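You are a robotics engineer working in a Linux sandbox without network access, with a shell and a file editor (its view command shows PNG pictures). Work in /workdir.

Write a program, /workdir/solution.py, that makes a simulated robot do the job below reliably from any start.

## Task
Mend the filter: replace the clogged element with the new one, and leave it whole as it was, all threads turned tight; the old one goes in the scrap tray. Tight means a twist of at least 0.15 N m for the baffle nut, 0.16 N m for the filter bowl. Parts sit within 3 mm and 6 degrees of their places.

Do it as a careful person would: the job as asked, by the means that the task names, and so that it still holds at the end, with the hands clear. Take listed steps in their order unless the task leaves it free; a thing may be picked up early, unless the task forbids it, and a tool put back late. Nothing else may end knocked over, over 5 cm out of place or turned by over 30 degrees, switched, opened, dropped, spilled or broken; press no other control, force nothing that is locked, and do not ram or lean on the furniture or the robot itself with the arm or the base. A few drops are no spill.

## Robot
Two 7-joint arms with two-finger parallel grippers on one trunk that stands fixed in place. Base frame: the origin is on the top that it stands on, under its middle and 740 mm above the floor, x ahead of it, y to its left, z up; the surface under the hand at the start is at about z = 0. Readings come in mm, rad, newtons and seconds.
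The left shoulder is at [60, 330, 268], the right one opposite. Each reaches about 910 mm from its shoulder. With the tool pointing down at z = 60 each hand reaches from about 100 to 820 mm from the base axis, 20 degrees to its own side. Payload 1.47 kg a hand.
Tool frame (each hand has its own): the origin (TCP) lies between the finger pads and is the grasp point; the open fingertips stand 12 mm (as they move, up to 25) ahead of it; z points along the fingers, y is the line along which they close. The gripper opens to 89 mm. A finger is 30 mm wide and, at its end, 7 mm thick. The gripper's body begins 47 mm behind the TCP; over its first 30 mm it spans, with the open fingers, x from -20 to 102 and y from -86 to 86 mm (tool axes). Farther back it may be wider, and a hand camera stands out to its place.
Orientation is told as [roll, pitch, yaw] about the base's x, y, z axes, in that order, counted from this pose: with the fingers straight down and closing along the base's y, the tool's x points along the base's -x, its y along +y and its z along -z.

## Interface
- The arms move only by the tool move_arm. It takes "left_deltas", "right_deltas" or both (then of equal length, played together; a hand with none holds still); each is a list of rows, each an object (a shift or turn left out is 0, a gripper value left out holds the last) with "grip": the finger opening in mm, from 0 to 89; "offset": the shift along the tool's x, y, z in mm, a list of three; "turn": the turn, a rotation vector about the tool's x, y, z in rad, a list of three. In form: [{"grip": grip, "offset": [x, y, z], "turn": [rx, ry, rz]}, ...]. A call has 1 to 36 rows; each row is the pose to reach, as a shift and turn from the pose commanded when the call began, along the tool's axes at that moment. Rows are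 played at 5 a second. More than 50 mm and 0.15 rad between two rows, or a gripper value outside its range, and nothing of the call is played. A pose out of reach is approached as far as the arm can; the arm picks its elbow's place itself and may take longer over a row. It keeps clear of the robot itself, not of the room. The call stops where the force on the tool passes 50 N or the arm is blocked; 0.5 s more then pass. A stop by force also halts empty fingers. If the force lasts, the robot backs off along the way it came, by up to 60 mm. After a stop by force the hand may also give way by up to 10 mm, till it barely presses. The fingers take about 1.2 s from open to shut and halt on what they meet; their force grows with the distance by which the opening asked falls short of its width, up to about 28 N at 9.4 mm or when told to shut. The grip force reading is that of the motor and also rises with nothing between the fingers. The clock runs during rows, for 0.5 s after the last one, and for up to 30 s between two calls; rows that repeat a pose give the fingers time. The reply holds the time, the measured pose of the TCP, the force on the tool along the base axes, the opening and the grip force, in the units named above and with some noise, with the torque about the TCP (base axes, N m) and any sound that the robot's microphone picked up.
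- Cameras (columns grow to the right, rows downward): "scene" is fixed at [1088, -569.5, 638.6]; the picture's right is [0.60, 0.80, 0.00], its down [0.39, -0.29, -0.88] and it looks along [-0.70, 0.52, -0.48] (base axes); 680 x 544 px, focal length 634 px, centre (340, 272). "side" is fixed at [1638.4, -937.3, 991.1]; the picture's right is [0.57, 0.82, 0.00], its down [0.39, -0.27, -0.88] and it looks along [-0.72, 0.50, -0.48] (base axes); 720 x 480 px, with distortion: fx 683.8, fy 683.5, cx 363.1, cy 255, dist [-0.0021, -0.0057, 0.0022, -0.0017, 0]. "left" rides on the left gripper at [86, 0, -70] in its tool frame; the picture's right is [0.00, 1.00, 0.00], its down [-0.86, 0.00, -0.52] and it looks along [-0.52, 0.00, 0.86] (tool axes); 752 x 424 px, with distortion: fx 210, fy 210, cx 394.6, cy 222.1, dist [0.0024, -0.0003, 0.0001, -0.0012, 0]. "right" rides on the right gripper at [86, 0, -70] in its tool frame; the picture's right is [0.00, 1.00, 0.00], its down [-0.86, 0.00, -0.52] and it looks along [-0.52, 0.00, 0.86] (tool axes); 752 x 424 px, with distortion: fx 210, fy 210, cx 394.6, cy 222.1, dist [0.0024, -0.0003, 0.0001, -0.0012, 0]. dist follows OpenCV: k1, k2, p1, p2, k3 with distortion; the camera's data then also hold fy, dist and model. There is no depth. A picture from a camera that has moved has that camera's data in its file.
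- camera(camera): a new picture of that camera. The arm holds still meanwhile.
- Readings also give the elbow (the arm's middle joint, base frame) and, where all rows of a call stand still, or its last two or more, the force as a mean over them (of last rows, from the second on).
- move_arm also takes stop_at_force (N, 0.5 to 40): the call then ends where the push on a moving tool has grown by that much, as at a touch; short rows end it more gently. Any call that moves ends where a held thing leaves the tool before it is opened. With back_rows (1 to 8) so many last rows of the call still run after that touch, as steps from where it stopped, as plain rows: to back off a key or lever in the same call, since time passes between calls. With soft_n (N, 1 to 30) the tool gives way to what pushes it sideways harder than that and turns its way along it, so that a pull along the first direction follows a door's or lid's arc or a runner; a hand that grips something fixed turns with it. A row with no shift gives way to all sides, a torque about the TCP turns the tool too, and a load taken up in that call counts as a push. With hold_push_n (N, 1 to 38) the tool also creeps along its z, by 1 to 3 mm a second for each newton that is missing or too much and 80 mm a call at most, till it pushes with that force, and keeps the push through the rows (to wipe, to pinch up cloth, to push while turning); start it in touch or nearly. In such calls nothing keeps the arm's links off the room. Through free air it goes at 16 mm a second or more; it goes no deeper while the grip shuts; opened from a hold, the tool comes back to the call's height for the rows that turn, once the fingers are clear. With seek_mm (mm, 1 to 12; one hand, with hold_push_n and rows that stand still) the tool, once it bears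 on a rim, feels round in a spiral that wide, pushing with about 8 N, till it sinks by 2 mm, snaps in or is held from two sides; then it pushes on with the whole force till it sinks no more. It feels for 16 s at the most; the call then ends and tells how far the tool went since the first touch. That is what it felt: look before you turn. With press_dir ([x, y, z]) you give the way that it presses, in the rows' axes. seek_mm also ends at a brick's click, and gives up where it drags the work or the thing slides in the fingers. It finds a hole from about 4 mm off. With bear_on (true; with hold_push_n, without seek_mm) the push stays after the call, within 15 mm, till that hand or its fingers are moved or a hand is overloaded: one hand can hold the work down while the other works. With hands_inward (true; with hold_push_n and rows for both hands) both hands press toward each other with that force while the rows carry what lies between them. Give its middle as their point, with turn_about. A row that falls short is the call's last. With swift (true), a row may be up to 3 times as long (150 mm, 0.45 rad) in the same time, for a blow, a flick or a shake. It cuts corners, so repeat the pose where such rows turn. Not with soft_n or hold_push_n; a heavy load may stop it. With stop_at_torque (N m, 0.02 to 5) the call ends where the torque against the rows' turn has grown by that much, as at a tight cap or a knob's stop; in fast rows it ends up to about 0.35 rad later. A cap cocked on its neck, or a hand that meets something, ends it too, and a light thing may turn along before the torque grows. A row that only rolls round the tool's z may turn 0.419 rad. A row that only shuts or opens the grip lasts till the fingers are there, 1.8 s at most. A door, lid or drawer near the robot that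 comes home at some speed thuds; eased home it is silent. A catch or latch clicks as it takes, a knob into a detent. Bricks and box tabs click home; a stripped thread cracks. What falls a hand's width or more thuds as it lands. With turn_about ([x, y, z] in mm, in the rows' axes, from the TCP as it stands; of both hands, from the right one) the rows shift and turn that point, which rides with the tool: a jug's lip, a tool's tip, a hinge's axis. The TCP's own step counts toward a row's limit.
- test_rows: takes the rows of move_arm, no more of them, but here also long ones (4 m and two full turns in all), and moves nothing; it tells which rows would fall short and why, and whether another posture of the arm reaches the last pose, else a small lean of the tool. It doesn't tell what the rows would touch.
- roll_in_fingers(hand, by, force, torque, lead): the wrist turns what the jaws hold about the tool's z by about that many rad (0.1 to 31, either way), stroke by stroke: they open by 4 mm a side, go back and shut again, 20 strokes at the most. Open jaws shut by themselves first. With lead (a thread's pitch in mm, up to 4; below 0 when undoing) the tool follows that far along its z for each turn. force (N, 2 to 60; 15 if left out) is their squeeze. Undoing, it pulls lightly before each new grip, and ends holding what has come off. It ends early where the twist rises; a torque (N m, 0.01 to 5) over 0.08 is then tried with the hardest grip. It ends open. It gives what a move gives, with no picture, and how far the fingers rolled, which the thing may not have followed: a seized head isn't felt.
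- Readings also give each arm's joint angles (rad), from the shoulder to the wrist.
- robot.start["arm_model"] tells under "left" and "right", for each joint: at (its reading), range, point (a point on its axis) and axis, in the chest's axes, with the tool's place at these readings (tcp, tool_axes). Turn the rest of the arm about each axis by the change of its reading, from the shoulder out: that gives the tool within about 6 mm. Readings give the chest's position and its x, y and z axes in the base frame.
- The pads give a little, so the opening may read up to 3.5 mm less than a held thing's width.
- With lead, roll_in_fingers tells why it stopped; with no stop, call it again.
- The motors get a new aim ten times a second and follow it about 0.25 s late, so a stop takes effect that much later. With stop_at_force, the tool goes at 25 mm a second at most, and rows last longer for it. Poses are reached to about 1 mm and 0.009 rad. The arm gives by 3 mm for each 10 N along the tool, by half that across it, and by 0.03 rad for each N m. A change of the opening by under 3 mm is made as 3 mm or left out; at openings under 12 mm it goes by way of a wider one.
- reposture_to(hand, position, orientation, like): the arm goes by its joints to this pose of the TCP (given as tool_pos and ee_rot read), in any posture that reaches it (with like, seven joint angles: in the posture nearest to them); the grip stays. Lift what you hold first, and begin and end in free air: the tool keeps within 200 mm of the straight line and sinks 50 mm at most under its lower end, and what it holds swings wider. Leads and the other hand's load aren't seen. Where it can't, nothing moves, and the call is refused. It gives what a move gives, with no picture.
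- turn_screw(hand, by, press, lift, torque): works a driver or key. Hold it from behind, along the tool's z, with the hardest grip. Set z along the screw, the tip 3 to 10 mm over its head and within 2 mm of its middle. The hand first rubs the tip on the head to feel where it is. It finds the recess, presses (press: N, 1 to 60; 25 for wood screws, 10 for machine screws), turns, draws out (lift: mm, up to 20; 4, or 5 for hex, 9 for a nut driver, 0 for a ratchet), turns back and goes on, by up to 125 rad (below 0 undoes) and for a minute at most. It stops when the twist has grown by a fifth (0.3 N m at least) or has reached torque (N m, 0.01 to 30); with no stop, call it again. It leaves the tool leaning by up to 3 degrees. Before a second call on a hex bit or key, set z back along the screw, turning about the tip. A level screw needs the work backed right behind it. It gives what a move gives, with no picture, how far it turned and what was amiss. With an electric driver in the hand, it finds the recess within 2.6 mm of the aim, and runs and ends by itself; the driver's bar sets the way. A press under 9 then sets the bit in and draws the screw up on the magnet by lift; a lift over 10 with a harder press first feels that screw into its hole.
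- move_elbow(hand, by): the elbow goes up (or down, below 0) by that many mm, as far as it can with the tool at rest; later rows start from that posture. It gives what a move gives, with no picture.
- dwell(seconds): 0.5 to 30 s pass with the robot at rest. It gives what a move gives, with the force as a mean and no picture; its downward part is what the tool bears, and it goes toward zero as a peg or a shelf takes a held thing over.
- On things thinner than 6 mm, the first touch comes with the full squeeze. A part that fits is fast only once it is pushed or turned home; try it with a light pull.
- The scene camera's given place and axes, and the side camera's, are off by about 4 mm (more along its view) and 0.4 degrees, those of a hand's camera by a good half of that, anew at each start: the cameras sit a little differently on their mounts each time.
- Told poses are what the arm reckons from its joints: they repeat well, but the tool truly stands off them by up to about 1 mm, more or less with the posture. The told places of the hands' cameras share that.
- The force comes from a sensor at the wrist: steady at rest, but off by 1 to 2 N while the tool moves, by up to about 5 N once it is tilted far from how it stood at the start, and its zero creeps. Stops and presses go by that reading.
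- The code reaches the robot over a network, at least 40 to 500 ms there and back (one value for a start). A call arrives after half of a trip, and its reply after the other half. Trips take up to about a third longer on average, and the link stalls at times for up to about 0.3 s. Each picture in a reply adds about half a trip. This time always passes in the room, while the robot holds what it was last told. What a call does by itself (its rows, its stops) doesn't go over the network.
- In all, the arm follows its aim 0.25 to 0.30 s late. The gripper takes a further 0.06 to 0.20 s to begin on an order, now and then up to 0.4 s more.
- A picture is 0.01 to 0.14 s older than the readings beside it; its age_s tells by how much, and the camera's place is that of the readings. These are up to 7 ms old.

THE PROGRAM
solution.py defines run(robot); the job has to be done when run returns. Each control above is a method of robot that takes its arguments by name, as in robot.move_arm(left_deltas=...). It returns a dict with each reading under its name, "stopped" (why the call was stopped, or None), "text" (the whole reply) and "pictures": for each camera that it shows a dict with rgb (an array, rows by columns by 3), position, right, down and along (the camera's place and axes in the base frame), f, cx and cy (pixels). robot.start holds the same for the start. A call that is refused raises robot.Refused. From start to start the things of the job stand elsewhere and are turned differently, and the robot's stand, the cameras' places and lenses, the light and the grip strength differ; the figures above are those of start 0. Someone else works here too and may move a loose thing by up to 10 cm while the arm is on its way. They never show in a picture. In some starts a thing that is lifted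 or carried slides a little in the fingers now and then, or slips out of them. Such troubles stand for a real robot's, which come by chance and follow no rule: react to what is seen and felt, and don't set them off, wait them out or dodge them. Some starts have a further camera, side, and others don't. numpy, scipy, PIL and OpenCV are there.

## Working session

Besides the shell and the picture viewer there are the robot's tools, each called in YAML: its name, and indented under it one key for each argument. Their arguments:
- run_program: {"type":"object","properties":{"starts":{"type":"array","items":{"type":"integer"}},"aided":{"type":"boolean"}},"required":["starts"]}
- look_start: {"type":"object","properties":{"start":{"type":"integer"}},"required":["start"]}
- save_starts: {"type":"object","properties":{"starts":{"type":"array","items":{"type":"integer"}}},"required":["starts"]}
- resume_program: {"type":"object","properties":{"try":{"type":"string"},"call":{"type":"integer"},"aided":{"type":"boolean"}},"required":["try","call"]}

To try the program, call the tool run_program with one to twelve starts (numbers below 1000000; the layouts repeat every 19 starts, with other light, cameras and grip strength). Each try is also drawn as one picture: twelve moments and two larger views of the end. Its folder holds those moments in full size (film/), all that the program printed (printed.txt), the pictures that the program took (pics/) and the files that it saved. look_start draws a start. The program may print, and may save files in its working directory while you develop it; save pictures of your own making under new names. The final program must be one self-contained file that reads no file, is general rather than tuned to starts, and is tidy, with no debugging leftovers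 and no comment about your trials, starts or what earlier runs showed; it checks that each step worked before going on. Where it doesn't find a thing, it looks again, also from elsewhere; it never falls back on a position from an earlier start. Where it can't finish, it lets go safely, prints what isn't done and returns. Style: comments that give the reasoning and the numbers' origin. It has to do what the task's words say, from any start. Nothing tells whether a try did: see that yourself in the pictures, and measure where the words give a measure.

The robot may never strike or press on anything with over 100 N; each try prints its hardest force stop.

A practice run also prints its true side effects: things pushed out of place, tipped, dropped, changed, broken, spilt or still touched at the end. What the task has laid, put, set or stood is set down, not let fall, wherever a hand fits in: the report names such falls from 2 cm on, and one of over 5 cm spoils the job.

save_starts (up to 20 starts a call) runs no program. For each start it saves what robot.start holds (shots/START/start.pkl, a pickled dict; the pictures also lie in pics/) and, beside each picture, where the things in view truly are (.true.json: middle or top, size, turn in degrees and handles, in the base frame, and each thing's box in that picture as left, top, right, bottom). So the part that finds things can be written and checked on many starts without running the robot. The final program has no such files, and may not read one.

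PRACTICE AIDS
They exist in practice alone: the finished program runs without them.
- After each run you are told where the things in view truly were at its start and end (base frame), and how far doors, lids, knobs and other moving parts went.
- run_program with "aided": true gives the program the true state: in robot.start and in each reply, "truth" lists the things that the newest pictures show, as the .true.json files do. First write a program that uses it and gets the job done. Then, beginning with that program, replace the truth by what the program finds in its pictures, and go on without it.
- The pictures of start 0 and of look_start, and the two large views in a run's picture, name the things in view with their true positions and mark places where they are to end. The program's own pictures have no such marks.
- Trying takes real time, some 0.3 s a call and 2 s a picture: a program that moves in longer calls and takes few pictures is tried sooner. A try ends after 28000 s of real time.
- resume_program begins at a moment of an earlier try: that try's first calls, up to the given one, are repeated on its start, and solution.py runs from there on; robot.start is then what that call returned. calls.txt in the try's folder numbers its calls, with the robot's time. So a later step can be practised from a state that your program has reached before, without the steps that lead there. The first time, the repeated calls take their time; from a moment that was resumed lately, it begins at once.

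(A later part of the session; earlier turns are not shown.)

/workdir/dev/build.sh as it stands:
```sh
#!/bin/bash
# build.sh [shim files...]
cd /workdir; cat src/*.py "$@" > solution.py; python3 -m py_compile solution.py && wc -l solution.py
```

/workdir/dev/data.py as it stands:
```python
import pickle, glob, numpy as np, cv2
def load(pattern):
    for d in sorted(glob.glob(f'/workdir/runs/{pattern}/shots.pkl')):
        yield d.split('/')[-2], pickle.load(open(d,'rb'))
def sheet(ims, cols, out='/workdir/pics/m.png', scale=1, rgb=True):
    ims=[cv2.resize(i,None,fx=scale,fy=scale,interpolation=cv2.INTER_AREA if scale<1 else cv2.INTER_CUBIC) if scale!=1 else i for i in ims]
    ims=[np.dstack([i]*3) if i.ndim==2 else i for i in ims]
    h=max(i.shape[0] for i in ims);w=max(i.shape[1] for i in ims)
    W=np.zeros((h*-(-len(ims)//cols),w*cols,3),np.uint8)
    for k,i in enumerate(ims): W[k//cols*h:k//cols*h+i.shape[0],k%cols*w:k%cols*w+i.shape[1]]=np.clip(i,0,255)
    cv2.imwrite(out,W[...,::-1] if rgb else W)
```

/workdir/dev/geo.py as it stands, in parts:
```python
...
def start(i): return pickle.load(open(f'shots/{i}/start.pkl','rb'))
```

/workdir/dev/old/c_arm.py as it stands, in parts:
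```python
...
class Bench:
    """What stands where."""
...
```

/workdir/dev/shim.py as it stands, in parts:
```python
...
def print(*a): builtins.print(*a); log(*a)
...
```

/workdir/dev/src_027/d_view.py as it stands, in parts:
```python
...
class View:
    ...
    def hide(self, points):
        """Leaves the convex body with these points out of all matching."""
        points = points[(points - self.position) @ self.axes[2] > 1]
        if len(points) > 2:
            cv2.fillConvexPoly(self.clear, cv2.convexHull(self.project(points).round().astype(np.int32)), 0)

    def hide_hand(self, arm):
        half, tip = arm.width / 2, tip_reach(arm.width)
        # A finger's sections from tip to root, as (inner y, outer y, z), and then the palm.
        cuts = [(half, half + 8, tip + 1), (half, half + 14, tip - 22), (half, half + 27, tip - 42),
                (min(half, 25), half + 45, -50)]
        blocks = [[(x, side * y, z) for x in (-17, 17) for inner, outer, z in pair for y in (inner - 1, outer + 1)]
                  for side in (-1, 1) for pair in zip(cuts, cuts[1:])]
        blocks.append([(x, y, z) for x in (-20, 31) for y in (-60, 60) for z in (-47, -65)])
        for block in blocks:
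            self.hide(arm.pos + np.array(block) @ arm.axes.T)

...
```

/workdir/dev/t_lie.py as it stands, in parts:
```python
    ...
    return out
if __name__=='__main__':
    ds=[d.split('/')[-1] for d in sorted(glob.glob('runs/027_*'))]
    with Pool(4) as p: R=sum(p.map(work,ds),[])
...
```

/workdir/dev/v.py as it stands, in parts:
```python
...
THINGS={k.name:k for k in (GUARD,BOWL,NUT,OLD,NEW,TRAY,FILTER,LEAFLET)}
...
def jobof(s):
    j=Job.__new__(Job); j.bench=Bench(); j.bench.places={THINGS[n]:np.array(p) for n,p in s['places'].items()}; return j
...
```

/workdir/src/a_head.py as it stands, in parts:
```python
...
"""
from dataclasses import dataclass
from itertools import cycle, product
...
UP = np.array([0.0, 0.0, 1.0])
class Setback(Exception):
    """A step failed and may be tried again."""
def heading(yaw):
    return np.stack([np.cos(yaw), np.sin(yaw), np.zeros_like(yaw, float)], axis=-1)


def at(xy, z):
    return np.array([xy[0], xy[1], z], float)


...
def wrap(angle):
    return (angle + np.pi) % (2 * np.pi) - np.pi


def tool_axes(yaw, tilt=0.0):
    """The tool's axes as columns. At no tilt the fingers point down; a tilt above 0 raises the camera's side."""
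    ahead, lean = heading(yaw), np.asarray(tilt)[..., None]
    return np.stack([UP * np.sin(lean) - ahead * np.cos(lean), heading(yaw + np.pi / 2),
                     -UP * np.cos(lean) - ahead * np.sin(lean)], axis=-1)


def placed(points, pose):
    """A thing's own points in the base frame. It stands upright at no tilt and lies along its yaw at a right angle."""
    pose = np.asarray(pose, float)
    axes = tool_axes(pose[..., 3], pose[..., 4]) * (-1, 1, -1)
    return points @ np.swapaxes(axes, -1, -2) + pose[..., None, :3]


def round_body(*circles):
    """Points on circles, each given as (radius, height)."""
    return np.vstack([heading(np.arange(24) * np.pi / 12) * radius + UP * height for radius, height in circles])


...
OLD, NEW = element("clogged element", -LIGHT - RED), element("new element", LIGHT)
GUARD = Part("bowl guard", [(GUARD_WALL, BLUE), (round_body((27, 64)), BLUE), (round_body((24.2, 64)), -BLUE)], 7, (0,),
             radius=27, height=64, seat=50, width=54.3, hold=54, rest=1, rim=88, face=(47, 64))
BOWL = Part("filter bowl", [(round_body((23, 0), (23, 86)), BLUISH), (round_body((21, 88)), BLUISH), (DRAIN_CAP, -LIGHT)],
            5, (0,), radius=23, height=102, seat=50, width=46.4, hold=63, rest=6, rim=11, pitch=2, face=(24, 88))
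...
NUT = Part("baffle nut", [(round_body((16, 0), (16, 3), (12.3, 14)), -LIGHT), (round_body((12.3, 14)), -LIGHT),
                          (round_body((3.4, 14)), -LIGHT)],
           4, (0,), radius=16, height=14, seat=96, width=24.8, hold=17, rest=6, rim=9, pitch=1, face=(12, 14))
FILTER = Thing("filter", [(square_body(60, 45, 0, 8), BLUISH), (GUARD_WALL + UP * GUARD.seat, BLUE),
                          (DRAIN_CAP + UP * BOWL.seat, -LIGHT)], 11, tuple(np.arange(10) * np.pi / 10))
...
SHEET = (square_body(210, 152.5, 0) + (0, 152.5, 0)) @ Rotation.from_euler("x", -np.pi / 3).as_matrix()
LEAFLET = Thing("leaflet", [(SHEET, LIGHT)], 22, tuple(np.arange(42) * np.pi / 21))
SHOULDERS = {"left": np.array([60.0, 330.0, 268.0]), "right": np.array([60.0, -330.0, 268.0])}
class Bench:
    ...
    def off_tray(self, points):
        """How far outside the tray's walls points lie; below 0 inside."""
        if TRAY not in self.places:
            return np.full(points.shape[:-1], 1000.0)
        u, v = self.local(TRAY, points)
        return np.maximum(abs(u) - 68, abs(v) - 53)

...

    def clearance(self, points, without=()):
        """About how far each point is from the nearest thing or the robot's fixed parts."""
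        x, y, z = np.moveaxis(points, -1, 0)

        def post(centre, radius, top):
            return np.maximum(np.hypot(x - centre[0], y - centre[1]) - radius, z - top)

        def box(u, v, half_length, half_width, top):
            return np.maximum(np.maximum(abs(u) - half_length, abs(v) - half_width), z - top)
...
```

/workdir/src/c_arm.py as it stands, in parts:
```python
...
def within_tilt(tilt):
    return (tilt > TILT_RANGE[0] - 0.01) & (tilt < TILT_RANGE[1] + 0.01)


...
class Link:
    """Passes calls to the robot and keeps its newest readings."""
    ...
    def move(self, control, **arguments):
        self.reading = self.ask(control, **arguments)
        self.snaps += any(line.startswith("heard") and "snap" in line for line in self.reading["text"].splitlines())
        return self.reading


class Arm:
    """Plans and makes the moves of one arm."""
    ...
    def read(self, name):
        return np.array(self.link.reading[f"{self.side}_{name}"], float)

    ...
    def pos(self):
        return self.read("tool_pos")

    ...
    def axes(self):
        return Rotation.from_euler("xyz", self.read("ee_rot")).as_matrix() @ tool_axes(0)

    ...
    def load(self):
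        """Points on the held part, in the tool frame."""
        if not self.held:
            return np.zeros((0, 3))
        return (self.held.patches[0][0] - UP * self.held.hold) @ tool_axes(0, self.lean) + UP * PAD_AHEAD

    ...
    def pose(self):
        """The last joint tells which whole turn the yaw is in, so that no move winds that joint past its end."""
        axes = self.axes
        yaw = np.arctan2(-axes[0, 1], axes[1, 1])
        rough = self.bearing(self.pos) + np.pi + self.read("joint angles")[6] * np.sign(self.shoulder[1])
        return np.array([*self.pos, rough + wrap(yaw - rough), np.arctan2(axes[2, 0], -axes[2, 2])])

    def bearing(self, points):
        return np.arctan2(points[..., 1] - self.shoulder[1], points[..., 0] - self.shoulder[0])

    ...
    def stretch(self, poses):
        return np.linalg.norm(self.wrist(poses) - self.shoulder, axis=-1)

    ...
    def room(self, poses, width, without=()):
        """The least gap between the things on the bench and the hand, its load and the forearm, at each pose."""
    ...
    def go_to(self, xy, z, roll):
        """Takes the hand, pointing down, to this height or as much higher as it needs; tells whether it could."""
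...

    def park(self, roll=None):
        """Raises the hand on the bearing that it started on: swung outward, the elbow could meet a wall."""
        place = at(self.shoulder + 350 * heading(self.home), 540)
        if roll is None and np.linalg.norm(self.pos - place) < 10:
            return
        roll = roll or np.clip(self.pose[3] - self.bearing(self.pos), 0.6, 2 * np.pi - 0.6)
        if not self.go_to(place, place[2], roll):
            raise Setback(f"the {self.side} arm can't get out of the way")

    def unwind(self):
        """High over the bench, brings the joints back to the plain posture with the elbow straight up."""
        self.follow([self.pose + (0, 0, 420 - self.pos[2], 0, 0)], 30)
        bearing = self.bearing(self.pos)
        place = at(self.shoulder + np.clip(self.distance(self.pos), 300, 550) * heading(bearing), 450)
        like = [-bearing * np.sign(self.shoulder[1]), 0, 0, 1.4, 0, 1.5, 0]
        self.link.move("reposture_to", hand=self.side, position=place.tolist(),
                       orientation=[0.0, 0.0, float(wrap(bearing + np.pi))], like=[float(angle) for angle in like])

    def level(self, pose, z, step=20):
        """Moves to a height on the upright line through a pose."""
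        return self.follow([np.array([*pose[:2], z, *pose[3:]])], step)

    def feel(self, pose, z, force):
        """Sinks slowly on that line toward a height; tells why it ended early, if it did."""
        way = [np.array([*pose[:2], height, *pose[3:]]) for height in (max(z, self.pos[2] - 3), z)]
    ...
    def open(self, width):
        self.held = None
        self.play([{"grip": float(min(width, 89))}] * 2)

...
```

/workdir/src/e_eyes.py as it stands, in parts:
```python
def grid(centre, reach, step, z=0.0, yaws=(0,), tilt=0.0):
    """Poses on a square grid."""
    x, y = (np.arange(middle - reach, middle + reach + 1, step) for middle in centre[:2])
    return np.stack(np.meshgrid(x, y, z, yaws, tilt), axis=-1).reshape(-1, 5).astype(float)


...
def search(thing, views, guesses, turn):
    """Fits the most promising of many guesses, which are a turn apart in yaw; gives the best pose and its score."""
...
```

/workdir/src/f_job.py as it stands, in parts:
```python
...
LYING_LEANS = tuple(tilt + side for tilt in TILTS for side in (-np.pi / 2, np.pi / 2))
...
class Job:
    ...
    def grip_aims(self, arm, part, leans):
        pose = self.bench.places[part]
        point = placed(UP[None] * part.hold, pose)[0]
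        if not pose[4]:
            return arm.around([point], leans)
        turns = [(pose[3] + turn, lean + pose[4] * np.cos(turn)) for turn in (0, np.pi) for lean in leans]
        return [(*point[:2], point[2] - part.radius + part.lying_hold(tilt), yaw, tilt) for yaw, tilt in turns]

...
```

```bash
cd /workdir && awk '/^  79[0-9]/{f=1} f' runs/029_start132/log.txt | grep -E "^  [0-9]+|Setback|unwind|plan" | cut -c1-250 | head -34; python3 - <<'E'
import pickle,numpy as np
import glob
p=sorted(glob.glob('/workdir/shots/*/start.pkl'))[0]
m=pickle.load(open(p,'rb'))['arm_model']
for s in ('right',):
    print({k:v for k,v in m[s].items() if k!='joints'} if isinstance(m[s],dict) else m[s])
    for j in m[s].get('joints',[]): print(j)
E
```

```text
  794.2 l move [343.9, 126.1, 259.7] roll=3.14 t=0.00 w=88.8 F=[-0.2, 0.7, -0.5] J=[0.5, 0.1, 0.0] 
  800.5 l move [344.6, 125.8, 260.1] roll=1.60 t=0.00 w=88.8 F=[-0.2, 0.9, -0.3] J=[0.8, -0.1, -0.1] 
  809.5 l move [344.9, 125.6, 260.2] roll=4.56 t=-0.00 w=88.8 F=[-0.3, 1.0, -0.7] J=[0.3, 0.3, 0.1] 
  811.4 l move [344.4, 124.7, 260.0] roll=4.71 t=0.00 w=88.8 F=[0.3, 1.1, -0.6] J=[0.2, 0.3, 0.2] 
  816.0 l move [344.4, 127.2, 540.1] roll=4.70 t=0.00 w=88.8 F=[-0.5, 0.8, -0.7] J=[0.2, 0.3, 0.1] 
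-- plan _ 120 37.6 -> [282.11, 223.38, 37.6, 4.33, 0.49] cpu 0.6
-- plan _ 120 49.6 -> None cpu 0.0
-- plan _ 120 49.6 -> None cpu 0.0
-- plan _ 120 49.6 -> None cpu 0.0
-- plan _ 120 49.6 -> [149.86, 96.44, 32.95, 3.42, -0.44] cpu 0.0
  833.4 l move [147.8, 95.2, 153.6] roll=4.64 t=-0.44 w=50.0 F=[-0.4, 1.2, -0.4] J=[0.5, 0.3, 0.6] 
Setback: the clogged element isn't where it was.
  836.5 l move [147.9, 95.2, 153.7] roll=4.64 t=-0.44 w=64.0 F=[-0.4, 1.3, -0.6] J=[0.5, 0.3, 0.6] 
  839.0 l move [148.1, 95.3, 250.5] roll=4.64 t=-0.44 w=64.0 F=[-0.3, 1.0, -0.3] J=[0.5, 0.3, 0.5] 
  844.1 l move [142.4, 93.3, 260.0] roll=3.14 t=-0.00 w=88.8 F=[-0.4, 1.3, -0.5] J=[0.9, 0.2, 0.2] 
-- plan _ 120 37.6 -> [284.21, 228.61, 39.0, 4.02, 0.0] cpu 0.3
  850.0 l move [345.9, 126.9, 538.6] roll=3.14 t=-0.00 w=88.8 F=[-0.1, 0.7, -0.6] J=[0.6, 0.0, 0.0] 
-- plan _ 120 49.6 -> [301.91, 66.18, 35.0, 3.54, 0.0] cpu 0.0
  855.5 r move [301.0, 67.7, 156.8] roll=2.51 t=-0.00 w=50.0 F=[0.5, -0.4, -0.2] J=[1.4, -0.4, 0.0] 
Setback: the clogged element isn't where it was.
  858.5 r move [300.9, 67.6, 156.6] roll=2.51 t=-0.00 w=64.0 F=[0.5, -0.4, -0.2] J=[1.4, -0.4, 0.0] 
  860.6 r move [301.1, 66.8, 242.4] roll=2.51 t=0.00 w=64.0 F=[0.7, -0.2, -0.3] J=[1.4, -0.3, -0.0] ['right hand out of reach, approached as far as the arm can: row 7 (row 7: the arm would meet the other arm; short by 4.0 mm and 0.0 rad)']
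  861.5 r move [301.1, 66.9, 243.2] roll=2.51 t=0.00 w=64.0 F=[0.5, -0.4, -0.3] J=[1.4, -0.3, -0.0] ['right hand out of reach, approached as far as the arm can: row 1 (row 1: the arm would meet the other arm; short by 7.0 mm and 0.0 rad)']
>> unwind
  862.4 r move [301.1, 66.9, 243.1] roll=2.51 t=-0.00 w=64.0 F=[0.6, -0.3, -0.3] J=[1.4, -0.3, -0.0] ['right hand out of reach, approached as far as the arm can: row 1 (row 1: the arm would meet the other arm; short by 4.0 mm and 0.0 rad)']
Setback: reposture_to was refused: it found no way there; nothing moved.
  864.3 r move [301.1, 66.9, 243.1] roll=2.51 t=-0.00 w=78.0 F=[0.6, -0.3, -0.3] J=[1.4, -0.3, -0.0] 
  865.2 r move [301.1, 66.9, 243.1] roll=2.51 t=-0.00 w=78.0 F=[0.6, -0.3, -0.3] J=[1.4, -0.3, -0.0] ['right hand out of reach, approached as far as the arm can: row 1 (row 1: the arm would meet the other arm; short by 7.0 mm and 0.0 rad)']
  866.1 r move [301.1, 66.9, 243.1] roll=2.51 t=-0.00 w=78.0 F=[0.7, -0.4, -0.2] J=[1.4, -0.3, -0.0] ['right hand out of reach, approached as far as the arm can: row 1 (row 1: the arm would meet the other arm; short by 7.0 mm and 0.0 rad)']
  868.0 l move [345.2, 126.1, 539.7] roll=3.14 t=-0.00 w=88.8 F=[-0.3, 1.0, -0.7] J=[0.6, 0.0, 0.0] 
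Setback: the right arm can't get out of the way.
  869.7 r move [301.2, 66.8, 243.0] roll=2.51 t=-0.00 w=88.8 F=[0.6, -0.4, -0.2] J=[1.4, -0.3, -0.0] 
  870.6 r move [301.0, 66.7, 244.5] roll=2.51 t=0.00 w=88.8 F=[0.6, -0.3, -0.2] J=[1.4, -0.3, -0.0] ['right hand out of reach, approached as far as the arm can: row 1 (row 1: the arm would meet the other arm; short by 6.0 mm and 0.0 rad)']
  871.5 r move [301.0, 66.6, 244.4] roll=2.51 t=-0.00 w=88.8 F=[0.7, -0.3, -0.1] J=[1.4, -0.3, -0.0] ['right hand out of reach, approached as far as the arm can: row 1 (row 1: the arm would meet the other arm; short by 6.0 mm and 0.0 rad)']
{'at': [1.06622, -0.55187, -0.4098, 2.12686, -0.21084, 1.52838, -2.42112], 'range': [[-3.05433, 3.05433], [-2.02458, 2.05949], [-3.05433, 3.05433], [-0.05236, 3.15905], [-3.05433, 3.05433], [-1.65806, 3.10669], [-3.05433, 3.05433]], 'point': [[60.0, -330.0, 0.0], [60.0, -330.0, 0.0], [-14.3, -464.5, 249.5], [23.9, -438.7, 274.8], [294.0, -223.0, 336.5], [294.0, -223.0, 336.5], [351.2, -172.7, 239.6]], 'axis': [[0.0, 0.0, 1.0], [-0.8754, 0.4834, 0.0], [-0.2534, -0.4589, 0.8516], [-0.6389, 0.7404, 0.2089], [0.7507, 0.6594, -0.041], [-0.6599, 0.7513, -0.0003], [0.0012, 0.0006, -1.0]], 'slides': [False, False, False, False, False, False, False], 'tcp': [351.4, -172.7, 89.8], 'tool_axes': [[-1.0, -0.0002, -0.0012], [-0.0002, 1.0, 0.0006], [0.0012, 0.0006, -1.0]]}
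```

```bash
cd /workdir && for d in runs/02[4-9]_*; do [ -f $d/log.txt ] && n=$(grep -c ">> unwind" $d/log.txt) && echo "$d unwind $n refused $(grep -c 'no way there' $d/log.txt)"; done; grep -l "meet the other arm" runs/02*/log.txt; grep -n -B2 -A2 "1388\." runs/029_start123/calls.txt | cut -c1-150; grep -B1 -A2 ">> unwind" runs/029_start1{17,19,21,22,20}/log.txt | cut -c1-200
```

```text
runs/027_start76 unwind 3 refused 0
runs/027_start77 unwind 3 refused 0
runs/027_start79 unwind 3 refused 0
runs/027_start80 unwind 1 refused 0
runs/027_start82 unwind 1 refused 0
runs/027_start83 unwind 1 refused 0
runs/027_start88 unwind 2 refused 0
runs/027_start89 unwind 1 refused 0
runs/029_start114 unwind 1 refused 0
runs/029_start115 unwind 3 refused 0
runs/029_start116 unwind 3 refused 0
runs/029_start120 unwind 1 refused 0
runs/029_start122 unwind 1 refused 0
runs/029_start123 unwind 9 refused 7
runs/029_start132 unwind 4 refused 3
runs/020_start52/log.txt
runs/029_start132/log.txt
273-273 1384.9 s move_arm
274-274 1385.0 s test_rows
275:275 1388.3 s move_arm
276-276 1390.5 s move_arm
277-277 1390.7 s test_rows
runs/029_start122/log.txt-  327.9 l move [599.8, 64.3, 250.1] roll=2.23 t=0.01 w=82.7 F=[-0.1, 0.5, 0.0] J=[0.2, 0.3, -0.1] 
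runs/029_start122/log.txt:>> unwind
runs/029_start122/log.txt-  330.5 l move [598.1, 64.0, 406.9] roll=2.23 t=0.01 w=82.7 F=[0.1, 0.6, 0.2] J=[0.4, 0.2, -0.2] ['left hand out of reach, approached as far as the arm can: row 8 (row 8: the
runs/029_start122/log.txt-  332.6 l repo [552.5, 86.3, 450.5] roll=3.14 t=0.00 w=82.7 F=[-0.1, 0.3, 0.6] J=[0.5, 0.0, -0.0] 
--
runs/029_start120/log.txt-  1175.1 r move [390.5, -200.1, 250.1] roll=4.11 t=1.04 w=80.3 F=[-0.5, 0.7, 0.4] J=[0.7, -0.8, 0.8] 
runs/029_start120/log.txt:>> unwind
runs/029_start120/log.txt-  1177.7 r move [390.2, -200.7, 419.4] roll=4.11 t=1.05 w=80.3 F=[-0.5, 0.5, 0.4] J=[0.6, -0.5, 0.6] 
runs/029_start120/log.txt-  1180.1 r repo [390.1, -200.6, 449.8] roll=3.14 t=0.00 w=80.3 F=[-0.3, 0.4, 0.1] J=[0.4, -0.0, -0.0] 
```

```bash
cd /workdir && cat > solution.py <<'E'
import numpy as np
def run(robot):
    def show(tag, r): print(tag, r['time_s'], r['left_tool_pos'], np.round(r['left_joint angles'],2), r['left_elbow'], r['stopped'], [l[:200] for l in r['text'].split('\n') if not l.startswith(('left_','right_','chest','time'))])
    show('start', robot.start)
    for by in (300, 100, 50):
        try: show(by, robot.move_elbow(hand='left', by=by))
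        except robot.Refused as e: print(e)
E
```

```text
(no output)
```

resume_program:
  try: "029_start123"
  call: 275

```text
start 123: the program ran to its end; ended at 1392 s after 3 calls; force stops 0; side effects: filter guard is still touched; picture: runs/030_start123/film.png
truly, at the start (base frame, mm): new element middle [618.0, -50.0, 17.0], turned -48.0 degrees; baffle nut middle [600.0, 57.0, 103.0], turned 180.0 degrees; filter bowl middle [600.0, 57.0, 101.0], turned 180.0 degrees; bowl guard middle [600.0, 57.0, 82.0], turned 180.0 degrees; clogged element middle [600.0, 57.0, 79.0], turned 180.0 degrees; filter scrap top [783.0, 122.0, 4.0], turned 161.0 degrees; leaflet middle [592.0, -322.0, 133.0], turned -171.0 degrees
truly, at the end (base frame, mm): new element middle [600.0, 57.0, 79.0], turned -24.0 degrees; baffle nut middle [600.0, 57.0, 103.0], turned 168.0 degrees; filter bowl middle [600.0, 57.0, 101.0], turned 70.0 degrees; bowl guard middle [599.0, 56.0, 209.0], turned 131.0 degrees; clogged element middle [766.0, 130.0, 21.0], turned -168.0 degrees; filter scrap top [783.0, 122.0, 4.0], turned 161.0 degrees; scrap tray middle [783.0, 122.0, 15.0], turned 161.0 degrees; leaflet middle [592.0, -322.0, 133.0], turned -171.0 degrees
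start 1388.3 [598.5, 55.4, 242.6] [ 2.83 -0.86 -1.83  1.33 -0.83  1.54  0.45] [296.0, 352.0, 447.9] None ["left joints allow a turn about the tool's z of: [3.665, -2.793]"]
300 1389.7 [598.2, 55.5, 242.9] [ 2.97 -0.64 -2.19  1.36 -0.52  1.39  0.3 ] [265.0, 323.0, 484.0] None ['left hand out of reach, approached as far as the arm can: row 1']
100 1390.9 [598.2, 55.3, 242.9] [ 3.03 -0.6  -2.31  1.37 -0.44  1.37  0.26] [257.1, 312.0, 490.2] None ['left hand out of reach, approached as far as the arm can: row 1']
50 1391.8 [598.2, 55.3, 242.8] [ 3.03 -0.6  -2.31  1.37 -0.45  1.37  0.26] [257.1, 312.0, 490.2] None ['left hand out of reach, approached as far as the arm can: row 1']
```

```bash
cd /workdir && python3 - <<'E'
s=open('src/c_arm.py').read()
i,j=s.index('    def park('),s.index('    def level(')
s=s[:i]+'''    def park(self, roll=None):
        """Raises the hand on the bearing that it started on: swung outward, the elbow could meet a wall."""
        place = at(self.shoulder + 350 * heading(self.home), 540)
        if roll is None and np.linalg.norm(self.pos - place) < 10:
            return
        roll = roll or np.clip(self.pose[3] - self.bearing(self.pos), 0.6, 2 * np.pi - 0.6)
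        if not self.go_to(place, place[2], roll):
            self.unwind()
            if not self.go_to(place, place[2], roll):
                raise Setback(f"the {self.side} arm can't get out of the way")

    def unwind(self):
        """Brings the joints back to the plain posture, with the elbow straight up.

        With the hand 470 from the shoulder the upper arm stands upright, and can roll over with the hand nearly still.
        """
        place = at(self.shoulder + 470 * heading(self.home), 380)
        for z in (self.pos[2], place[2]):
            self.go_to(place, z, np.pi)
        like = [-self.home * np.sign(self.shoulder[1]), 0, 0, 1.4, 0, 1.5, 0]
        self.link.move("reposture_to", hand=self.side, position=place.tolist(),
                       orientation=[0.0, 0.0, float(wrap(self.home + np.pi))], like=[float(angle) for angle in like])

'''+s[j:]
open('src/c_arm.py','w').write(s)
E
cat > dev/exp_unwind.py <<'E'
def run(robot):
    link=Link(robot); a=Arm(link,Bench(),'left'); a.home=-0.53; a.held=GUARD
    mv=link.move
    def m(c,**k):
        r=mv(c,**k); print(c, r['time_s'], r['left_tool_pos'], np.round(r['left_joint angles'],2), r['left_elbow'], r['stopped'], [l[:200] for l in r['text'].split('\n') if not l.startswith(('left_','left joints','right_','chest','time'))]); return r
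    link.move=m
    a.unwind()
E
dev/build.sh dev/exp_unwind.py
```

```text
1213 solution.py
```

resume_program:
  try: "029_start123"
  call: 275

```text
start 123: the program ran to its end; ended at 1397 s after 5 calls; force stops 0; side effects: filter guard is still touched; picture: runs/031_start123/film.png
truly, at the start (base frame, mm): new element middle [618.0, -50.0, 17.0], turned -48.0 degrees; baffle nut middle [600.0, 57.0, 103.0], turned 180.0 degrees; filter bowl middle [600.0, 57.0, 101.0], turned 180.0 degrees; bowl guard middle [600.0, 57.0, 82.0], turned 180.0 degrees; clogged element middle [600.0, 57.0, 79.0], turned 180.0 degrees; filter scrap top [783.0, 122.0, 4.0], turned 161.0 degrees; leaflet middle [592.0, -322.0, 133.0], turned -171.0 degrees
truly, at the end (base frame, mm): new element middle [600.0, 57.0, 79.0], turned -24.0 degrees; baffle nut middle [600.0, 57.0, 103.0], turned 168.0 degrees; filter bowl middle [600.0, 57.0, 101.0], turned 70.0 degrees; bowl guard middle [467.0, 93.0, 347.0], turned 128.0 degrees; clogged element middle [766.0, 130.0, 21.0], turned -168.0 degrees; filter scrap top [783.0, 122.0, 4.0], turned 161.0 degrees
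move_arm 1391.1 [465.4, 92.5, 243.0] [ 2.26 -0.73 -1.4   1.96 -0.72  1.4   0.54] [219.9, 441.0, 493.1] None []
move_arm 1393.7 [465.2, 92.9, 380.4] [ 2.34 -0.6  -1.31  1.58 -0.59  1.71  0.46] [203.8, 407.0, 517.1] None []
reposture_to 1396.6 [465.9, 92.8, 380.2] [ 0.74 -0.01 -0.22  1.62 -0.    1.54  0.  ] [103.1, 305.0, 562.1] None []
```

```bash
cd /workdir && python3 - <<'E'
def sub(path, old, new, n=1):
    s=open(path).read(); assert s.count(old)==n, (path, old, s.count(old)); open(path,'w').write(s.replace(old,new))
A,C,D,E_,F='src/a_head.py','src/c_arm.py','src/d_view.py','src/e_eyes.py','src/f_job.py'
sub(A,'from dataclasses import dataclass','from copy import copy\nfrom dataclasses import dataclass')
sub(A,'''    def clearance(self, points, without=()):''','''    def decoys(self, wanted):
        """Bodies that could be taken for a wanted thing: the leaflet's drawings, and other parts with a margin."""
        bodies = [placed(SHEET, pose) for thing, pose in self.places.items() if thing is LEAFLET and thing is not wanted]
        if isinstance(wanted, Part):
            poses = {part: self.places[FILTER] + (0, 0, part.seat, 0, 0) for part in self.stack} | self.places
            bodies += [placed(round_body((part.radius + 4, 0), (part.radius + 4, part.height + 4)), pose)
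                       for part, pose in poses.items() if isinstance(part, Part) and part is not wanted]
        return bodies

    def clearance(self, points, without=()):''')
sub(D,'''    def hide_hand(self, arm):''','''    def without(self, bodies):
        view = copy(self)
        view.clear = self.clear.copy()
        for points in bodies:
            view.hide(points)
        return view

    def hide_hand(self, arm):''')
E
cat > dev/t_lost.py <<'E'
import sys; sys.path.insert(0,'dev')
from v import *
from multiprocessing import Pool
import re
def best(b,part,views,c,reach):
    res=[]
    for g,turn in [(grid(c,reach,part.step),0)]+([(grid(c,reach,7,part.radius,np.arange(14)*np.pi/7,np.pi/2),.45)] if part is not NUT else []):
        g[b.off_tray(g)<0,2]+=4
        m=placed(UP[None]*part.height/2,g)[:,0]*(1,1,0); g=g[b.clearance(m,(part,))>part.radius-5]
        res.append(search(part,views,g,turn))
    return max(res,key=lambda r:r[1])
def work(d):
    out=[]
    log=open(f'/workdir/runs/{d}/log.txt').read()
    for name,shots in load(d):
        idx=[i for i,s in enumerate(shots) if s['tag']=='locate']
        groups=[]
        for i in idx:
            if groups and groups[-1][-1]==i-1 and len(groups[-1])<3: groups[-1].append(i)
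            else: groups.append([i])
        for g in groups[:4]:
            pn=re.search(rf'shot {g[0]}\n   search (\w+ \w+)',log)[1]; part=THINGS[pn]
            T=[s['truth'][pn] for s in shots[g[0]:g[-1]+8] if pn in s['truth']]
            c=np.array(T[0]['centre'],float) if T else np.full(3,np.nan)
            s=shots[g[0]]; b=jobof(s).bench
            b.stack=[p for p in (OLD,NEW,NUT,BOWL,GUARD) if p not in b.places and p is not part and not (p is OLD and part is NEW)]
            V=[view(shots[i]) for i in g]; M=[v.without(b.decoys(part)) for v in V]
            def f(vs):
                p,sc=best(b,part,vs,s['pos'],220); e=np.hypot(*(placed(UP[None]*part.height/2,p)[0]-c)[:2]); return f"{sc:.2f}{'*' if e<10 else ' '}"
            out.append(f"{name} {g[0]:3} {pn:16} d={np.hypot(*(c-s['pos'])[:2]):4.0f} z={c[2]:.0f} plain {[f([v]) for v in V]} masked {[f([v]) for v in M]} joint {f(M) if len(M)>1 else ''}")
    return out
if __name__=='__main__':
    ds=[d.split('/')[-1] for d in sorted(glob.glob('runs/027_*')+glob.glob('runs/029_*'))]
    with Pool(2) as p:
        for R in p.imap(work,ds):
            for r in R: print(r.replace("'",""),flush=True)
E
time OMP_NUM_THREADS=1 timeout 570 python3 dev/t_lost.py
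```

```text
027_start76   9 filter bowl      d=   1 z=51 plain [0.59*] masked [0.59*] joint 
027_start76  27 baffle nut       d=  43 z=7 plain [0.62*] masked [0.62*] joint 
027_start76  39 bowl guard       d=  30 z=32 plain [0.59*] masked [0.59*] joint 
027_start77  19 new element      d=  65 z=17 plain [0.72*] masked [0.72*] joint 
027_start77  35 bowl guard       d= 333 z=27 plain [0.19 , 0.14 , 0.09 ] masked [0.19 , 0.14 , 0.09 ] joint 0.15 
027_start78  17 new element      d= 282 z=13 plain [0.17 , 0.09 , 0.09 ] masked [0.17 , 0.07 , 0.07 ] joint 0.17 
027_start78  20 new element      d= 248 z=13 plain [0.20 , 0.32 , 0.17 ] masked [0.20 , 0.32 , 0.17 ] joint 0.17 
027_start78  23 new element      d= 248 z=13 plain [0.32 , 0.25 ] masked [0.32 , 0.25 ] joint 0.18 
027_start78  27 new element      d=  89 z=13 plain [0.54*] masked [0.54*] joint 
027_start79   6 bowl guard       d= 199 z=27 plain [0.56*] masked [0.56*] joint 
027_start79  20 new element      d=  95 z=17 plain [0.74*] masked [0.74*] joint 
027_start80  12 clogged element  d=  83 z=17 plain [0.67*] masked [0.67*] joint 
027_start80  33 bowl guard       d=  93 z=27 plain [0.59*] masked [0.59*] joint 
027_start80  37 bowl guard       d= 106 z=27 plain [0.57*] masked [0.57*] joint 
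027_start81  17 new element      d=  87 z=17 plain [0.65*] masked [0.65*] joint 
027_start81  21 new element      d=  82 z=17 plain [0.69*] masked [0.69*] joint 
027_start81  33 filter bowl      d= 101 z=24 plain [0.39*] masked [0.39*] joint 
027_start82   6 bowl guard       d= 226 z=27 plain [0.55*, 0.14 , 0.15 ] masked [0.55*, 0.18 , 0.15 ] joint 0.55*
027_start82   9 bowl guard       d= 434 z=27 plain [0.12 , 0.14 , 0.12 ] masked [0.12 , 0.14 , 0.12 ] joint 0.14 
027_start82  12 bowl guard       d= 433 z=27 plain [0.14 , 0.12 ] masked [0.14 , 0.12 ] joint 0.11 
027_start82  22 baffle nut       d= nan z=nan plain [0.61 ] masked [0.61 ] joint 
027_start83  12 clogged element  d=  24 z=13 plain [0.45*] masked [0.45*] joint 
027_start83  14 clogged element  d= 380 z=13 plain [0.38 ] masked [0.24 ] joint 
027_start83  16 clogged element  d= 240 z=13 plain [0.27 , 0.37*] masked [0.50*, 0.37*] joint 0.51*
027_start83  19 clogged element  d= 219 z=13 plain [0.40 ] masked [0.55*] joint 
027_start88  21 baffle nut       d=  36 z=12 plain [0.56*] masked [0.56*] joint 
027_start88  44 bowl guard       d=  80 z=27 plain [0.58*, 0.17 , 0.54*] masked [0.58*, 0.17 , 0.54*] joint 0.56*
027_start88  47 bowl guard       d= 223 z=27 plain [0.53*] masked [0.53*] joint 
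027_start89  10 baffle nut       d=  60 z=7 plain [0.40 , 0.42*] masked [0.31 , 0.42*] joint 0.24 
027_start89  22 new element      d= 283 z=13 plain [0.15 , 0.12 , 0.16 ] masked [0.13 , 0.12 , 0.16 ] joint 0.10 
027_start93   6 bowl guard       d= 191 z=27 plain [0.51*, 0.50*, 0.51*] masked [0.51*, 0.50*, 0.51*] joint 0.49*
027_start93   9 bowl guard       d= 320 z=27 plain [0.12 ] masked [0.12 ] joint 
027_start93  18 bowl guard       d= 320 z=27 plain [0.20 , 0.14 , 0.21 ] masked [0.20 , 0.14 , 0.21 ] joint 0.11 
027_start93  29 bowl guard       d= 563 z=27 plain [0.13 , 0.12 , 0.12 ] masked [0.13 , 0.12 , 0.12 ] joint 0.25 
027_start94   6 bowl guard       d= 255 z=27 plain [0.14 , 0.20 , 0.24 ] masked [0.14 , 0.20 , 0.24 ] joint 0.19 
027_start94  30 new element      d= nan z=nan plain [0.56 , 0.46 , 0.59 ] masked [0.56 , 0.46 , 0.59 ] joint 0.52 
027_start94  33 new element      d= nan z=nan plain [0.47 , 0.60 , 0.46 ] masked [0.47 , 0.60 , 0.47 ] joint 0.49 
027_start94  36 new element      d= nan z=nan plain [0.60 , 0.47 , 0.60 ] masked [0.60 , 0.47 , 0.60 ] joint 0.54 
029_start114  21 new element      d= 241 z=13 plain [0.23 , 0.39*, 0.16 ] masked [0.14 , 0.39*, 0.13 ] joint 0.39*
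029_start114  24 new element      d= 240 z=13 plain [0.39*, 0.23 , 0.39*] masked [0.39*, 0.13 , 0.39*] joint 0.55*
029_start114  27 new element      d= 239 z=13 plain [0.19 , 0.37*, 0.29*] masked [0.13 , 0.37*, 0.32*] joint 0.43*
029_start114  36 new element      d= 446 z=13 plain [0.20 , 0.28 , 0.14 ] masked [0.20 , 0.28 , 0.13 ] joint 0.14 
029_start115  15 clogged element  d=  80 z=67 plain [0.27 , 0.26 , 0.41 ] masked [0.21 , 0.26 , 0.26 ] joint 0.17 
029_start115  26 clogged element  d= 220 z=67 plain [0.24 , 0.16 , 0.34 ] masked [0.24 , 0.16 , 0.32 ] joint 0.22 
029_start115  37 clogged element  d= 229 z=67 plain [0.39 ] masked [0.41 ] joint 
029_start115  39 clogged element  d= 114 z=67 plain [0.37 , 0.25 , 0.36 ] masked [0.26 , 0.25 , 0.19 ] joint 0.16 
029_start116  21 baffle nut       d=   2 z=7 plain [0.22 , 0.55*] masked [0.29 , 0.55*] joint 0.40*
029_start116  24 baffle nut       d= 113 z=7 plain [0.48*] masked [0.48*] joint 
029_start116  26 baffle nut       d=   1 z=7 plain [0.33 , 0.55*] masked [0.29*, 0.55*] joint 0.42*
029_start116  29 baffle nut       d= 114 z=7 plain [0.48*] masked [0.48*] joint 
029_start117   7 bowl guard       d=  18 z=32 plain [0.55*] masked [0.55*] joint 
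029_start117  29 filter bowl      d= 133 z=24 plain [0.37*, 0.36*, 0.25 ] masked [0.37*, 0.36*, 0.25 ] joint 0.35*
029_start118   7 bowl guard       d=   4 z=32 plain [0.59*] masked [0.59*] joint 
029_start119   8 filter bowl      d= 144 z=24 plain [0.37*, 0.47*] masked [0.37*, 0.47*] joint 0.41*
029_start120   6 bowl guard       d= 121 z=27 plain [0.53*] masked [0.53*] joint 
029_start121  29 filter bowl      d= 128 z=24 plain [0.37*, 0.30*, 0.41*] masked [0.37*, 0.30*, 0.41*] joint 0.35*
029_start122  27 filter bowl      d= 128 z=24 plain [0.37*, 0.37*, 0.26*] masked [0.37*, 0.37*, 0.26*] joint 0.34*
029_start123  29 bowl guard       d= 214 z=27 plain [0.56*] masked [0.56*] joint 
029_start131  12 clogged element  d=  13 z=17 plain [0.53*] masked [0.53*] joint 
029_start132  12 clogged element  d= 213 z=17 plain [0.39 ] masked [0.29 ] joint 
029_start132  14 clogged element  d= 312 z=17 plain [0.30 , 0.35 , 0.29 ] masked [0.29 , 0.21 , 0.22 ] joint 0.19 
029_start132  25 clogged element  d= 467 z=17 plain [0.34 , 0.30 , 0.30 ] masked [0.32 , 0.30 , 0.18 ] joint 0.28 
029_start132  34 clogged element  d=  89 z=17 plain [0.35 , 0.25 , 0.32 ] masked [0.26 , 0.25 , 0.32 ] joint 0.31 
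real	3m57.228s
user	7m10.978s
sys	0m1.843s
```

```bash
cd /workdir && grep -A8 "search new element 3" runs/029_start114/log.txt | grep -E "search|plan" | head -12; python3 - <<'E'
import sys; sys.path.insert(0,'dev')
from v import *
name,shots=next(load('029_start114'))
s=shots[23]; j=jobof(s); b=j.bench; b.stack=[]
print({k:np.round(v,2).tolist() for k,v in s['places'].items()})
b.places[NEW]=np.array([705-17*np.cos(2.86),68-17*np.sin(2.86),13,2.86,np.pi/2])
a=Arm.__new__(Arm); a.bench=b; a.side='right'; a.shoulder=SHOULDERS['right']; a.held=None
print(s['truth'].get('new element'))
import re
log=open('runs/029_start114/log.txt').read()
p=eval(re.findall(r'search new element \d{5} (\[.*?\]) s=0.39',log)[0]); b.places[NEW]=np.array(p); print(p)
poses=np.array(j.grip_aims(a,NEW,LYING_LEANS)); axes=tool_axes(poses[:,3],poses[:,4]); roll=(poses[:,3]-a.bearing(poses))%(2*np.pi)
poses[:,:3]-=12*axes[...,2]; col=poses[:,None]+np.outer([0,15,30,60,120],[0,0,1,0,0])
for q,r,ro,st in zip(poses,roll,a.room(col,49.6,(NEW,)).min(1),a.stretch(col).max(1)):
    if within_tilt(q[4]): print(np.round(q[4],2),round(r,2),round(ro),round(st))
E
```

```text
   search new element 36776 [504.04, 22.45, 13.0, 4.68, 1.57] s=0.13
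   search new element 7967 [700.97, 51.92, 0.0, 0.0, 0.0] s=0.13
   search new element 36776 [688.23, 70.75, 13.0, 6.09, 1.57] s=0.39
-- plan _ 120 49.6 -> None cpu 0.0
-- plan _ 120 49.6 -> None cpu 0.0
-- plan _ 120 49.6 -> None cpu 0.0
   search new element 36749 [504.66, 22.46, 13.0, 4.73, 1.57] s=0.13
   search new element 7963 [674.25, 56.73, 0.0, 0.0, 0.0] s=0.15
   search new element 36749 [688.28, 71.07, 13.0, 6.08, 1.57] s=0.39
-- plan _ 120 49.6 -> None cpu 0.0
-- plan _ 120 49.6 -> None cpu 0.0
-- plan _ 120 49.6 -> None cpu 0.0
{'leaflet': [615.54, 91.77, 0.0, 6.21, 0.0], 'filter': [500.19, -57.31, 0.0, 3.14, 0.0], 'scrap tray': [199.96, -135.96, 0.0, 0.21, 0.0], 'bowl guard': [503.53, -257.38, 0.0, 0.0, 0.0], 'filter bowl': [681.14, -256.6, 0.0, 0.0, 0.0], 'baffle nut': [260.6, 80.82, 0.0, 0.0, 0.0], 'clogged element': [198.61, -137.68, 4.0, 0.0, 0.0]}
{'name': 'new element', 'centre': [705.0, 68.0, 13.0], 'size': [27.0, 26.0, 34.0], 'yaw': 74.0, 'tilt': 90, 'foot_top_z': [-5.0, 31.0]}
[688.23, 70.75, 13.0, 6.09, 1.57]
-0.0 5.54 -10 698
0.26 5.54 -7 751
-0.26 5.54 -10 648
0.49 5.54 -8 796
-0.44 5.54 -11 618
0.63 5.54 -8 822
0.75 5.54 -8 844
0.87 5.54 -10 864
0.0 2.4 -10 698
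0.26 2.4 -10 648
-0.26 2.4 -7 751
0.49 2.4 -12 610
-0.44 2.4 -7 786
0.63 2.4 -15 591
0.75 2.4 -18 581
0.87 2.4 -22 574
```

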